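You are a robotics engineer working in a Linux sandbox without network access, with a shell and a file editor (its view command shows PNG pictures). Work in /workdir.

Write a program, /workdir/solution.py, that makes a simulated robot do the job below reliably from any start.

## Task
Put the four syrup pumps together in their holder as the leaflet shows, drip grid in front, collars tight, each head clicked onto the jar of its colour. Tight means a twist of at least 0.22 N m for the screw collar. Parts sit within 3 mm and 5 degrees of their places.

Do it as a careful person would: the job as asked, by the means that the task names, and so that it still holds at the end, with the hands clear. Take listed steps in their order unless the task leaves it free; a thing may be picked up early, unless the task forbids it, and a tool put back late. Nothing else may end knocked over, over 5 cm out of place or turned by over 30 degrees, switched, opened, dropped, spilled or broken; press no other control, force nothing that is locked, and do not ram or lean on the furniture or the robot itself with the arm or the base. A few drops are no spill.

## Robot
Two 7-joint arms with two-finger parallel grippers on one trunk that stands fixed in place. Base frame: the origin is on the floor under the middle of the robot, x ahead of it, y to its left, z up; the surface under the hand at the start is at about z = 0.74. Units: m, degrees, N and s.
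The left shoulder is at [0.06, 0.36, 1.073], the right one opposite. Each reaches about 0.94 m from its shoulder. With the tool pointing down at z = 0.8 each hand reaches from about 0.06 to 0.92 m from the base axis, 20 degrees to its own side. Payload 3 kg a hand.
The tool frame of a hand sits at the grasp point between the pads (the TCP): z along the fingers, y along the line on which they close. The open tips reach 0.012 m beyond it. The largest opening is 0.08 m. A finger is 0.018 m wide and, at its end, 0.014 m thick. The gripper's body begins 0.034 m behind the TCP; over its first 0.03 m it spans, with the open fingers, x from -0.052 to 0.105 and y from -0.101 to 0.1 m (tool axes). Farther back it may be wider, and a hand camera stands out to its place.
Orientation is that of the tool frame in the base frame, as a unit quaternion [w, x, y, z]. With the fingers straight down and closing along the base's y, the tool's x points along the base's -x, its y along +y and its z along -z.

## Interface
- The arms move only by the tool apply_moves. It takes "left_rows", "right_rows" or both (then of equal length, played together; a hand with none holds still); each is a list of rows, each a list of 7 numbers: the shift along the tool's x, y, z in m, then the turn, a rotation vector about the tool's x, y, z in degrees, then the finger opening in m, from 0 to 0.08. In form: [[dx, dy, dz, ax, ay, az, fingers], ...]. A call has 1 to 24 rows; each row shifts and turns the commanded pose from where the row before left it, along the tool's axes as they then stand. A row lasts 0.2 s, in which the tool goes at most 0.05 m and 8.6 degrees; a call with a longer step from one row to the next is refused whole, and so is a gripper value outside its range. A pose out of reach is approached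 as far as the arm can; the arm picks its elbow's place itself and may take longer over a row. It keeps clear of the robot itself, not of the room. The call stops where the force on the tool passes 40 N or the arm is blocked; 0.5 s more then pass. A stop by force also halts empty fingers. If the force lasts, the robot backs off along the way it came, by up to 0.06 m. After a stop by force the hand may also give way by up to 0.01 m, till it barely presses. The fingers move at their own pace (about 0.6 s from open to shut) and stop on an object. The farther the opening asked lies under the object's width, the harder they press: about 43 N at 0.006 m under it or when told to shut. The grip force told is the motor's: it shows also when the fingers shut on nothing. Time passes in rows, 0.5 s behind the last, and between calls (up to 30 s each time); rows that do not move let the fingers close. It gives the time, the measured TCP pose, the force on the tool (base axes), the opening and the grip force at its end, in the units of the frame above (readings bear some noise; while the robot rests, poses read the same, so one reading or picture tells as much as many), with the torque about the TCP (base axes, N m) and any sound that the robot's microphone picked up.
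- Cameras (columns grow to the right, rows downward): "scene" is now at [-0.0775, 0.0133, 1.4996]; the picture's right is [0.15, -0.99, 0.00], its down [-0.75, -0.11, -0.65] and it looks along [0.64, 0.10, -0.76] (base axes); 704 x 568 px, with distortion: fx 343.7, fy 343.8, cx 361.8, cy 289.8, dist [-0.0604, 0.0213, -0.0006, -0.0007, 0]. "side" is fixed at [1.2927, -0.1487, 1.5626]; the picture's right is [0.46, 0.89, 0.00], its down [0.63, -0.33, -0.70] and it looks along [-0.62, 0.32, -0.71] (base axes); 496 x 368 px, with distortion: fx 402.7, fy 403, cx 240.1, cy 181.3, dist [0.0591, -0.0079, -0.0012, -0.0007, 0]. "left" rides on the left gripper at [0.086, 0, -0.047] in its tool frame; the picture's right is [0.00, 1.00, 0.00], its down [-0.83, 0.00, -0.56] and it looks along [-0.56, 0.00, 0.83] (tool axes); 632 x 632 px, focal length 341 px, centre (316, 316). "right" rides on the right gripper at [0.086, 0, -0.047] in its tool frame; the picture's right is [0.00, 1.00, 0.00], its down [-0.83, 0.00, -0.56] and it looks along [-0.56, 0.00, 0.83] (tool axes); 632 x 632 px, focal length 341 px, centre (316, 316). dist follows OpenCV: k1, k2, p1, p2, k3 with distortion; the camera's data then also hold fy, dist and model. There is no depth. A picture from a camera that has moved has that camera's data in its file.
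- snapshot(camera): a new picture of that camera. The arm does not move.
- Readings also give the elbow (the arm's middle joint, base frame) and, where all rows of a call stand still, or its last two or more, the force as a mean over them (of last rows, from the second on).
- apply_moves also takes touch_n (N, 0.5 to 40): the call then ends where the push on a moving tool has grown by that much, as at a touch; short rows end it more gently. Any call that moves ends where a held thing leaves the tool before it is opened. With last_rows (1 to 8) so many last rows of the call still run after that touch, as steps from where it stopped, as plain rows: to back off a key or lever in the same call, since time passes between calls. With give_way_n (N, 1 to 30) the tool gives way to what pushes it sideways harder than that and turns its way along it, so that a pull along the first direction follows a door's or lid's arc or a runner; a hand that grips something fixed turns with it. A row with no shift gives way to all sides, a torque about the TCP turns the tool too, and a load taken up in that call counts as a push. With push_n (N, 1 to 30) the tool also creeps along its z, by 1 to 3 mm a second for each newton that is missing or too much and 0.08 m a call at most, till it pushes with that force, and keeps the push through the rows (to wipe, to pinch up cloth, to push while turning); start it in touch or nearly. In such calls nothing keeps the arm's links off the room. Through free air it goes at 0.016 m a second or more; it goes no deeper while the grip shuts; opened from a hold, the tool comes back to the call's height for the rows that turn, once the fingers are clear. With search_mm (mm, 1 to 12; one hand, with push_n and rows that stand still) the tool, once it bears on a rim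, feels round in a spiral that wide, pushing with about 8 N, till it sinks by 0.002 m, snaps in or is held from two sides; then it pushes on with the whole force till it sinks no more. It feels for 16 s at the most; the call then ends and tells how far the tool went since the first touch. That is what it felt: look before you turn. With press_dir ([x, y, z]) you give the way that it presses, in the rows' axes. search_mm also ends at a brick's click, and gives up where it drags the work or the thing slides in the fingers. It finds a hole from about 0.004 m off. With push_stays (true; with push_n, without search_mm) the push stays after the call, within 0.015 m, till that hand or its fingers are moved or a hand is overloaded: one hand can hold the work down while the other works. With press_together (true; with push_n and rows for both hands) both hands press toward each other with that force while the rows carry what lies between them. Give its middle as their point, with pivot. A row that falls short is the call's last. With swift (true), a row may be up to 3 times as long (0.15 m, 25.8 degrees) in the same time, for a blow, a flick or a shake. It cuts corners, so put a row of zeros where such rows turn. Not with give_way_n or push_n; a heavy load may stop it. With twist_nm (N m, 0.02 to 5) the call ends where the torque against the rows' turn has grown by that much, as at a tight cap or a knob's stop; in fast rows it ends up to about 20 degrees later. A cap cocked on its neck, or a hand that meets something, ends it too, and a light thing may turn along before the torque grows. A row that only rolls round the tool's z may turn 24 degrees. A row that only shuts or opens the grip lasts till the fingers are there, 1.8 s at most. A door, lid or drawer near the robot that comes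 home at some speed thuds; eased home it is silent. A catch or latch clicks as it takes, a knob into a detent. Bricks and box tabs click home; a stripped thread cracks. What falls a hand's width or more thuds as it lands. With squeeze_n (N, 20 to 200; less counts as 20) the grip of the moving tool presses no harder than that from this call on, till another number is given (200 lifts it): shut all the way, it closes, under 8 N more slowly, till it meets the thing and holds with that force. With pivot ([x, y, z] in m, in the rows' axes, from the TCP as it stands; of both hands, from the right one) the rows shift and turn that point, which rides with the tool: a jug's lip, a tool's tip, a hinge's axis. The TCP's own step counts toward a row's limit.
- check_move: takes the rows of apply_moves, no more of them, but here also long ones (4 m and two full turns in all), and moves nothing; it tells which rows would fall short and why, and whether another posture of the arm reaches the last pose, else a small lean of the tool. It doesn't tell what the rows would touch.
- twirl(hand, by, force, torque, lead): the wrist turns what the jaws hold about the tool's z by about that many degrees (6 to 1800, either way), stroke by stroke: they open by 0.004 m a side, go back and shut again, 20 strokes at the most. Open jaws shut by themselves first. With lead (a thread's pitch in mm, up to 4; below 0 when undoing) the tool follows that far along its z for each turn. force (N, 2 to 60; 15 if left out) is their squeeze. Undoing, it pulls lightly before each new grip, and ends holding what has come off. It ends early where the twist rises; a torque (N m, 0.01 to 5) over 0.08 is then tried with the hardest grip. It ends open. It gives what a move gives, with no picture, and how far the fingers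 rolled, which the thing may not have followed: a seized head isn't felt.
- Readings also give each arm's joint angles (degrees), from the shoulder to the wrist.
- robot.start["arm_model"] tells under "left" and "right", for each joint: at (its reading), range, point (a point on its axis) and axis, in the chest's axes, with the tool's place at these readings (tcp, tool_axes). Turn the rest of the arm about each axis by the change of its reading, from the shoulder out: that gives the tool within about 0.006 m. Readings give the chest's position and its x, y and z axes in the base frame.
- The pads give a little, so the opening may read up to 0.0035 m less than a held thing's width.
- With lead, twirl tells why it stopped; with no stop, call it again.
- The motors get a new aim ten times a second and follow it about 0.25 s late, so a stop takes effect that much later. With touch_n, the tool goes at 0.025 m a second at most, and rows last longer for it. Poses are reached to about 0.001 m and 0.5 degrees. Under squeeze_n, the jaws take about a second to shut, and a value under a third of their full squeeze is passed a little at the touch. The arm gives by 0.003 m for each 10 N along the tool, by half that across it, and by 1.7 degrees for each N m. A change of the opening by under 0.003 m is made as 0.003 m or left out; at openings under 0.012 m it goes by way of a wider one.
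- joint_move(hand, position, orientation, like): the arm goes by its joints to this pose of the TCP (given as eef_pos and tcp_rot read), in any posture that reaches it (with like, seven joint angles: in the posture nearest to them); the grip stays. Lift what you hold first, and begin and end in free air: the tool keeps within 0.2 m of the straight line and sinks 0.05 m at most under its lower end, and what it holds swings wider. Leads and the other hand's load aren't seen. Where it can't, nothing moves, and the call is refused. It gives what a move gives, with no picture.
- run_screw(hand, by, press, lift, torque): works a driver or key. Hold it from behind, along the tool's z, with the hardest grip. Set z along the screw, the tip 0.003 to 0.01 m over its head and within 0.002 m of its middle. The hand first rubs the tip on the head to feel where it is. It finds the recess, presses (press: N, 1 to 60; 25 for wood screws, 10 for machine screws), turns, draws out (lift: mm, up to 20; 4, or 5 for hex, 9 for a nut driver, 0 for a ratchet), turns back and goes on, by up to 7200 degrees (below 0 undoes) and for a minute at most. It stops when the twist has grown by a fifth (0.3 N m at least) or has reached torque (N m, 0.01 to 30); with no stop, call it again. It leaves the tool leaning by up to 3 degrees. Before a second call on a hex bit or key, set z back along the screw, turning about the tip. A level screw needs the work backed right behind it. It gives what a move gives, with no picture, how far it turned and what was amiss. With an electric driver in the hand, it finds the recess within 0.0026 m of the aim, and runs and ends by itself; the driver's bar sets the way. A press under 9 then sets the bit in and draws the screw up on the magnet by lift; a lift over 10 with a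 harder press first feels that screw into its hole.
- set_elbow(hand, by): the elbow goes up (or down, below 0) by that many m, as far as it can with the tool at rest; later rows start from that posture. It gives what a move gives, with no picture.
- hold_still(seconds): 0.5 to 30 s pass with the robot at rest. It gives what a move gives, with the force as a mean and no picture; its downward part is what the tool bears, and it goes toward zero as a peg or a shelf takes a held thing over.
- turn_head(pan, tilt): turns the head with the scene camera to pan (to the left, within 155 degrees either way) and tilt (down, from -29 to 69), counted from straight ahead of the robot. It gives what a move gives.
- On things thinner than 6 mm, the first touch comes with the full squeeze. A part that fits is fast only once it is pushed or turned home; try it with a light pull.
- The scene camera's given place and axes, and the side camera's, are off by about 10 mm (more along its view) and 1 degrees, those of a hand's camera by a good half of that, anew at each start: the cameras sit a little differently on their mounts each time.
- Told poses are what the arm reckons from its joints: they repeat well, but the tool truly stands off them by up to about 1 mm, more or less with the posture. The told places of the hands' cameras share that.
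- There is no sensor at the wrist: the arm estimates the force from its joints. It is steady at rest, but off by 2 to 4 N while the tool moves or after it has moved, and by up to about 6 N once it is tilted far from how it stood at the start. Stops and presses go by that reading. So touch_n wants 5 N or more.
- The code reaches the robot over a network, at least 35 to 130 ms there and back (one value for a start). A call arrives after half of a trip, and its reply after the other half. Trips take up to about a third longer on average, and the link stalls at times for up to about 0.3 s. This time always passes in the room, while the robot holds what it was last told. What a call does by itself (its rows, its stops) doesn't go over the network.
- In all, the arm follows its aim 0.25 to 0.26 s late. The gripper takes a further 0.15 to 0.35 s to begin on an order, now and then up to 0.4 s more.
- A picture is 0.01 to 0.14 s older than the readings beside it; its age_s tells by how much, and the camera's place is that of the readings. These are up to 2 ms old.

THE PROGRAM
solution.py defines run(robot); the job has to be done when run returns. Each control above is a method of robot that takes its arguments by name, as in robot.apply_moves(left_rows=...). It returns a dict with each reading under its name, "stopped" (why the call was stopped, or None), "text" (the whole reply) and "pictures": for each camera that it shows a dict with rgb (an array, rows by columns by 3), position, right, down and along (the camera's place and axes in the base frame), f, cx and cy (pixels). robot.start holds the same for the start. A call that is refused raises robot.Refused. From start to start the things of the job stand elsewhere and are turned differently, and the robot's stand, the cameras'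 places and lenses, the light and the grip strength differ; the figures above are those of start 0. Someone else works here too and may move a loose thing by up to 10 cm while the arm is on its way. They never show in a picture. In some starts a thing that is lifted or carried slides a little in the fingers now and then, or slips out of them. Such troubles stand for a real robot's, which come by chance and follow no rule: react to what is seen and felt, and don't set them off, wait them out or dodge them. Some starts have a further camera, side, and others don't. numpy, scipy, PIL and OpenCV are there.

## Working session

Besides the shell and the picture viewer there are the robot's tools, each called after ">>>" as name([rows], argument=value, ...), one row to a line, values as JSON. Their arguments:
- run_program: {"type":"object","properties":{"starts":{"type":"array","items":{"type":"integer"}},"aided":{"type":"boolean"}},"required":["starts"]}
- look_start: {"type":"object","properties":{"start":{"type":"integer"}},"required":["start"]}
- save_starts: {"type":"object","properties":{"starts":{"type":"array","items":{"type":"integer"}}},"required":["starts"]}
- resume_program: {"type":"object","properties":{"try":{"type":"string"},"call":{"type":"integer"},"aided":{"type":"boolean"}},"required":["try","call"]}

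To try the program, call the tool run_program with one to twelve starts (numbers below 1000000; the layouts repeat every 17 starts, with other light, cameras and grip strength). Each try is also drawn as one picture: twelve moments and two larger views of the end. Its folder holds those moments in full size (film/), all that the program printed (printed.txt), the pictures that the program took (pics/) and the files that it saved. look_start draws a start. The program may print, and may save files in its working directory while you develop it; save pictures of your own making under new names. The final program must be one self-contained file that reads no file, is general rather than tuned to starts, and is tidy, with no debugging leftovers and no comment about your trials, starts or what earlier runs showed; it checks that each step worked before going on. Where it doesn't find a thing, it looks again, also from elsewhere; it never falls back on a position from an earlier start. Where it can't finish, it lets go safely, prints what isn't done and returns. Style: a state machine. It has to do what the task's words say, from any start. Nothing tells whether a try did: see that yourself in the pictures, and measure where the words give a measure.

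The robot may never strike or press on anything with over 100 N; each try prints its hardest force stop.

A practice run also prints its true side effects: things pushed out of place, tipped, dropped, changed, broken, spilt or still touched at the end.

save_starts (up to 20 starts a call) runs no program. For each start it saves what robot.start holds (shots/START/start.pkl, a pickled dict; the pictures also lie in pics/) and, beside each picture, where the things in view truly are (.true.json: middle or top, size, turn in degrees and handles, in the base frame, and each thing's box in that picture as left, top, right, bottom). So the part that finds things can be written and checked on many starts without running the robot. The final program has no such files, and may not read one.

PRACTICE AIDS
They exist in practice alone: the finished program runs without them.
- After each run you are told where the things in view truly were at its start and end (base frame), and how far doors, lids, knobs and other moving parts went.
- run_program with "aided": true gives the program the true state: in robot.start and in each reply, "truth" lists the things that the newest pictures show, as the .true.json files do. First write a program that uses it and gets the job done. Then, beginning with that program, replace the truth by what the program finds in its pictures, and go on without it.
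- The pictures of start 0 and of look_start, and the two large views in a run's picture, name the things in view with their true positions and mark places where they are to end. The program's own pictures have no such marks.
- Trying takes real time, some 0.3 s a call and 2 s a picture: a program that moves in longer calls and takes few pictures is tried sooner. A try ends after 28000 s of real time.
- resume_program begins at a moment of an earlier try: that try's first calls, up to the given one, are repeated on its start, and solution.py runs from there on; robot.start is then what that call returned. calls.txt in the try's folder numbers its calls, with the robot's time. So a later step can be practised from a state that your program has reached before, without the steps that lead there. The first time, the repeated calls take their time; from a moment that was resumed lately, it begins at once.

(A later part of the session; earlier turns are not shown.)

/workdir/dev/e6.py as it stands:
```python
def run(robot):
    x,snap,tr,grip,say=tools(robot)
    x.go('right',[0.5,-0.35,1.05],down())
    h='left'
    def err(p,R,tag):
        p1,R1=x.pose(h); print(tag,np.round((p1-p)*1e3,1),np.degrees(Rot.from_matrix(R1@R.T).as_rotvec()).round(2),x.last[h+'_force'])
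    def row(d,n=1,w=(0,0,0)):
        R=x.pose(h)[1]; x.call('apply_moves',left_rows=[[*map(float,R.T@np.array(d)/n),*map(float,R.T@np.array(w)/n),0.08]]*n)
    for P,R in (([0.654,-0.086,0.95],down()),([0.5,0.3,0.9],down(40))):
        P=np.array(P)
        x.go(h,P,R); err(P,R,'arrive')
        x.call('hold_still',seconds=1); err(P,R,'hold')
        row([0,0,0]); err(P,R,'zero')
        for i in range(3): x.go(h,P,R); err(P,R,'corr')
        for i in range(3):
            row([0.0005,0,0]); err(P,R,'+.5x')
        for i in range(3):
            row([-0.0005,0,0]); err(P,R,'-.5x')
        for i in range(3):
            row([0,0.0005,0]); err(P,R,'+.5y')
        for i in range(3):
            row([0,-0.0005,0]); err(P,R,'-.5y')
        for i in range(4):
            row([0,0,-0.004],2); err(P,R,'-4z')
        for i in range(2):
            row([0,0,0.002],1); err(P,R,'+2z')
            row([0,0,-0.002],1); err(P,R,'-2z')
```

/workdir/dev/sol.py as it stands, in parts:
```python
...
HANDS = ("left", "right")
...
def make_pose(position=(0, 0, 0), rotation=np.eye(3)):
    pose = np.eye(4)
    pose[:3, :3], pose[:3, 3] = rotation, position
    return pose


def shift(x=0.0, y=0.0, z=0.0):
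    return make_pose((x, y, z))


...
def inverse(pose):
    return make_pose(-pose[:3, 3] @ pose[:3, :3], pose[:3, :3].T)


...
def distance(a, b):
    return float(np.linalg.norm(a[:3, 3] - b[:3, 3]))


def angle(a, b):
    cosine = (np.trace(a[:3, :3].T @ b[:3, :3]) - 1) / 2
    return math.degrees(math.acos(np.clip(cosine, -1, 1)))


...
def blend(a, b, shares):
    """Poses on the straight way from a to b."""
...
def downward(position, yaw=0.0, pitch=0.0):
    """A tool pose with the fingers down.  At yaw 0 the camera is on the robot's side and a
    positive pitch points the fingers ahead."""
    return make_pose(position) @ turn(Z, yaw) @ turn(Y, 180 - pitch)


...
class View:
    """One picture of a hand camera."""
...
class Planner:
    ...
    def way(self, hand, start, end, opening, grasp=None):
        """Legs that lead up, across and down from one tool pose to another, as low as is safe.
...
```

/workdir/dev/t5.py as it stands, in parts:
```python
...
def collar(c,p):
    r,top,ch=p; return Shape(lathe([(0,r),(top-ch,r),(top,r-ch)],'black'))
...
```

```bash
cd /workdir; cat > src/f_rig.py <<'EOF'


# ---------------------------------------------------------------- the robot

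MOST_ROWS = 24
EMPTY, LOADED, SLOW = (0.045, 8.0), (0.03, 6.0), (0.01, 3.0)  # how far a row goes and turns
OVERHEAD_Z = 1.10
SURVEY = ((0.46, 0.48, 1.08, 0, -15), (0.46, 0.17, 1.08, 0, -15), (0.68, 0.15, 1.08, 0, -10), (0.68, 0.48, 1.08, 0, -10),
          (0.74, 0.40, 1.08, -80, 0), (0.76, 0.33, 1.08, -170, 0), (0.72, 0.17, 1.06, -120, -5), (0.58, 0.17, 1.06, -60, 0),
          (0.55, 0.30, 1.08, 30, 0))  # the left hand's place, yaw and pitch; the right hand mirrors them
PARK = (0.40, 0.55, 1.13, 0, 0)


class Trouble(Exception):
    """A step did not work."""


def mirrored(hand, x, y, z, yaw, pitch):
    side = 1 if hand == "left" else -1
    return downward((x, side * y, z), side * yaw, pitch)


def paced(poses, step, degrees):
    """Runs of row poses along a way.  Each fits into one call and begins and ends gently."""
    marks = np.cumsum([0] + [max(distance(a, b) / step, angle(a, b) / degrees, 1e-6) for a, b in itertools.pairwise(poses)])
    runs = math.ceil(marks[-1] / (MOST_ROWS - 2))
    rows = np.arange(math.ceil(marks[-1] / runs + 1.5))
    speeds = np.minimum(1, np.minimum((rows + 1) / 2, (len(rows) - rows) / 3))
    for run in range(runs):
        places = np.interp((run + np.cumsum(speeds) / speeds.sum()) * marks[-1] / runs, marks, range(len(poses)))
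        firsts = np.minimum(places.astype(int), len(poses) - 2)
        yield [blend(poses[first], poses[first + 1], [place - first])[0] for place, first in zip(places, firsts)]


class Rig:
    """The two hands and their cameras.  Rows are steps from the commanded pose, so that is kept."""

    def __init__(self, robot):
        self.robot, self.readings, self.mounts = robot, robot.start, {}
        self.commanded = {hand: self.pose(hand) for hand in HANDS}
        self.fingers = {hand: self.opening(hand) for hand in HANDS}

    def pose(self, hand):
        rotation = Rotation.from_quat(np.roll(self.readings[f"{hand}_tcp_rot"], -1))
        return make_pose(self.readings[f"{hand}_eef_pos"], rotation.as_matrix())

    def opening(self, hand):
        return float(np.clip(self.readings[f"{hand}_opening"], 0, 0.08))

    def told(self, words):
        return words in self.readings["text"]

    def call(self, control, **arguments):
        try:
            self.readings = getattr(self.robot, control)(**arguments)
        except self.robot.Refused as refusal:
            raise Trouble(f"{control} was refused: {refusal}") from refusal

    def sync(self, hand):
        self.commanded[hand] = self.pose(hand)

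    def play(self, runs, **options):
        """One call that leads each hand through its poses.  Tells whether a touch ended it."""
        rows, count = {}, max(map(len, runs.values()))
        for hand, poses in runs.items():
            poses = [self.commanded[hand], *poses, *[poses[-1]] * (count - len(poses))]
            steps = [inverse(a) @ b for a, b in itertools.pairwise(poses)]
            rows[f"{hand}_rows"] = [[*step[:3, 3].tolist(), *Rotation.from_matrix(step[:3, :3]).as_rotvec(True).tolist(),
                                     float(self.fingers[hand])] for step in steps]
        self.call("apply_moves", **rows, **options)
        stopped = self.readings["stopped"]
        for hand, poses in runs.items():
            self.commanded[hand] = self.pose(hand) if stopped else poses[-1]
        if stopped and not ("touch_n" in options and "as much as was asked" in stopped):
            raise Trouble(f"the hand was stopped: {stopped}")
        return bool(stopped)

    def follow(self, hand, poses, pace):
        """Leads a hand along a way through free air."""
        if distance(self.commanded[hand], self.pose(hand)) > 0.0015 or angle(self.commanded[hand], self.pose(hand)) > 0.7:
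            self.sync(hand)
        for run in paced([self.commanded[hand], *poses], *pace):
            self.play({hand: run})
        if distance(self.pose(hand), poses[-1]) > 0.008 or angle(self.pose(hand), poses[-1]) > 4:
            raise Trouble(f"the {hand} hand fell short")

    def reach(self, hand, pose):
        """Brings a hand to a pose nearby as exactly as it can."""
        self.follow(hand, [pose], SLOW)
        for _ in range(2):
            if distance(self.pose(hand), pose) > 0.0004 or angle(self.pose(hand), pose) > 0.3:
                self.sync(hand)
                self.play({hand: [pose] * 2})

    def push(self, hand, poses, step, **options):
        """Leads a hand through poses in short rows.  Tells whether a touch ended that."""
        rows = []
        for a, b in itertools.pairwise([self.commanded[hand], *poses]):
            count = math.ceil(max(distance(a, b) / step, angle(a, b) / 2, 1))
            rows += list(blend(a, b, np.arange(1, count + 1) / count))
        return any(self.play({hand: rows[first:first + MOST_ROWS]}, **options) for first in range(0, len(rows), MOST_ROWS))

    def grip(self, hand, opening):
        self.fingers[hand] = min(opening, 0.08)
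        self.play({hand: [self.commanded[hand]]})

    def twirl(self, hand, degrees, lead, torque):
        """Turns a collar.  Tells how far the fingers rolled and whether the torque was reached."""
        self.call("twirl", hand=hand, by=degrees, force=15, torque=torque, lead=lead)
        self.sync(hand)
        self.fingers[hand] = self.opening(hand)
        return abs(self.readings["fingers rolled"]), self.told("rose to the torque")

    def look(self, *hands):
        self.call("hold_still", seconds=0.5)
        return [View(self.robot.snapshot(camera=hand)["pictures"][hand], hand, self.pose(hand), self.opening(hand), self.mounts)
                for hand in hands]

    def move_both(self, goals):
        ways = [list(paced([self.commanded[hand], goals[hand]], *EMPTY)) for hand in HANDS]
        for runs in itertools.zip_longest(*ways):
            self.play({hand: run for hand, run in zip(HANDS, runs) if run})

    def survey(self, offset):
        """Views of the whole table from overhead; the offset moves them back and outward."""
        self.fingers, views = dict.fromkeys(HANDS, 0.08), []
        self.move_both({hand: shift(z=max(0, OVERHEAD_Z - self.pose(hand)[2, 3])) @ self.pose(hand) for hand in HANDS})
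        for x, y, *rest in SURVEY:
            for hand in HANDS:
                self.sync(hand)
            self.move_both({hand: mirrored(hand, x - offset, y + offset, *rest) for hand in HANDS})
            views += self.look(*HANDS)
        return views
EOF
grep -n "yaw" dev/e5.py dev/e6.py dev/e4.py | head -20; grep -n "1.08" dev/*.py | grep -v sol.py | head; grep -rn "fingers rolled\|strokes" runs/017_start24/printed.txt | head -3
```

```text
dev/e4.py:7:        print('  ',[(t['centre'],t['yaw'],t['tilt'],t['foot_top_z']) for t in r['truth'] if name in t['name']])
dev/e2.py:16:    S=[(0.46,0.48,1.08,0,-15),(0.46,0.17,1.08,0,-15),(0.68,0.15,1.08,0,-10),(0.68,0.48,1.08,0,-10),(0.74,0.40,1.08,80,0),(0.76,0.33,1.08,170,0),(0.72,0.17,1.06,120,-5),(0.58,0.17,1.06,60,0),(0.55,0.3,1.08,-30,0)]
dev/t6.py:4:    vol=Volume(V,(0.2,-0.8),(1.08,0.8),[]); known=[]; tab=vol.table_outline(); vol.keep_within(tab); print(s,end=' ')
dev/t6.py:6:        if name=='body': vol=Volume(V,(0.2,-0.8),(1.08,0.8),known); vol.keep_within(tab)
dev/t7.py:5:    vol=Volume(V,(0.2,-0.8),(1.08,0.8),[k for k in K if k.kind!='body'] if c=='white' else [])
dev/t8.py:6:    vol=Volume(V,(0.2,-0.8),(1.08,0.8),K); vol.keep_within(pickle.load(open(f'../ds/tab{s}.pkl','rb'))); t=Thing(name)
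1:  > 205.4 [0.6556, -0.085, 0.8639] [-0.2, -0.5, 0.8] [0.06, 0.02, -0.02] 0.0653 28.7 ['fingers rolled: 180.0', 'strokes: 3']
4:['stopped', 'text', 'time', 'left_eef_pos', 'left_tcp_rot', 'left_force', 'left_mean force', 'left_ft_torque', 'left_opening', 'left_gripper_force', 'left_joint angles', 'left_elbow', 'right_eef_pos', 'right_tcp_rot', 'right_force', 'right_mean force', 'right_ft_torque', 'right_opening', 'right_gripper_force', 'right_joint angles', 'right_elbow', 'chest position', 'chest axes', 'head pan, tilt', 'fingers rolled', 'strokes', 'truth', 'pictures'] None
5:  > 224.8 [0.6553, -0.0857, 0.8634] [0.5, -1.8, 0.7] [0.19, 0.05, -0.09] 0.0653 28.7 ['fingers rolled: 180.0', 'strokes: 3']
```

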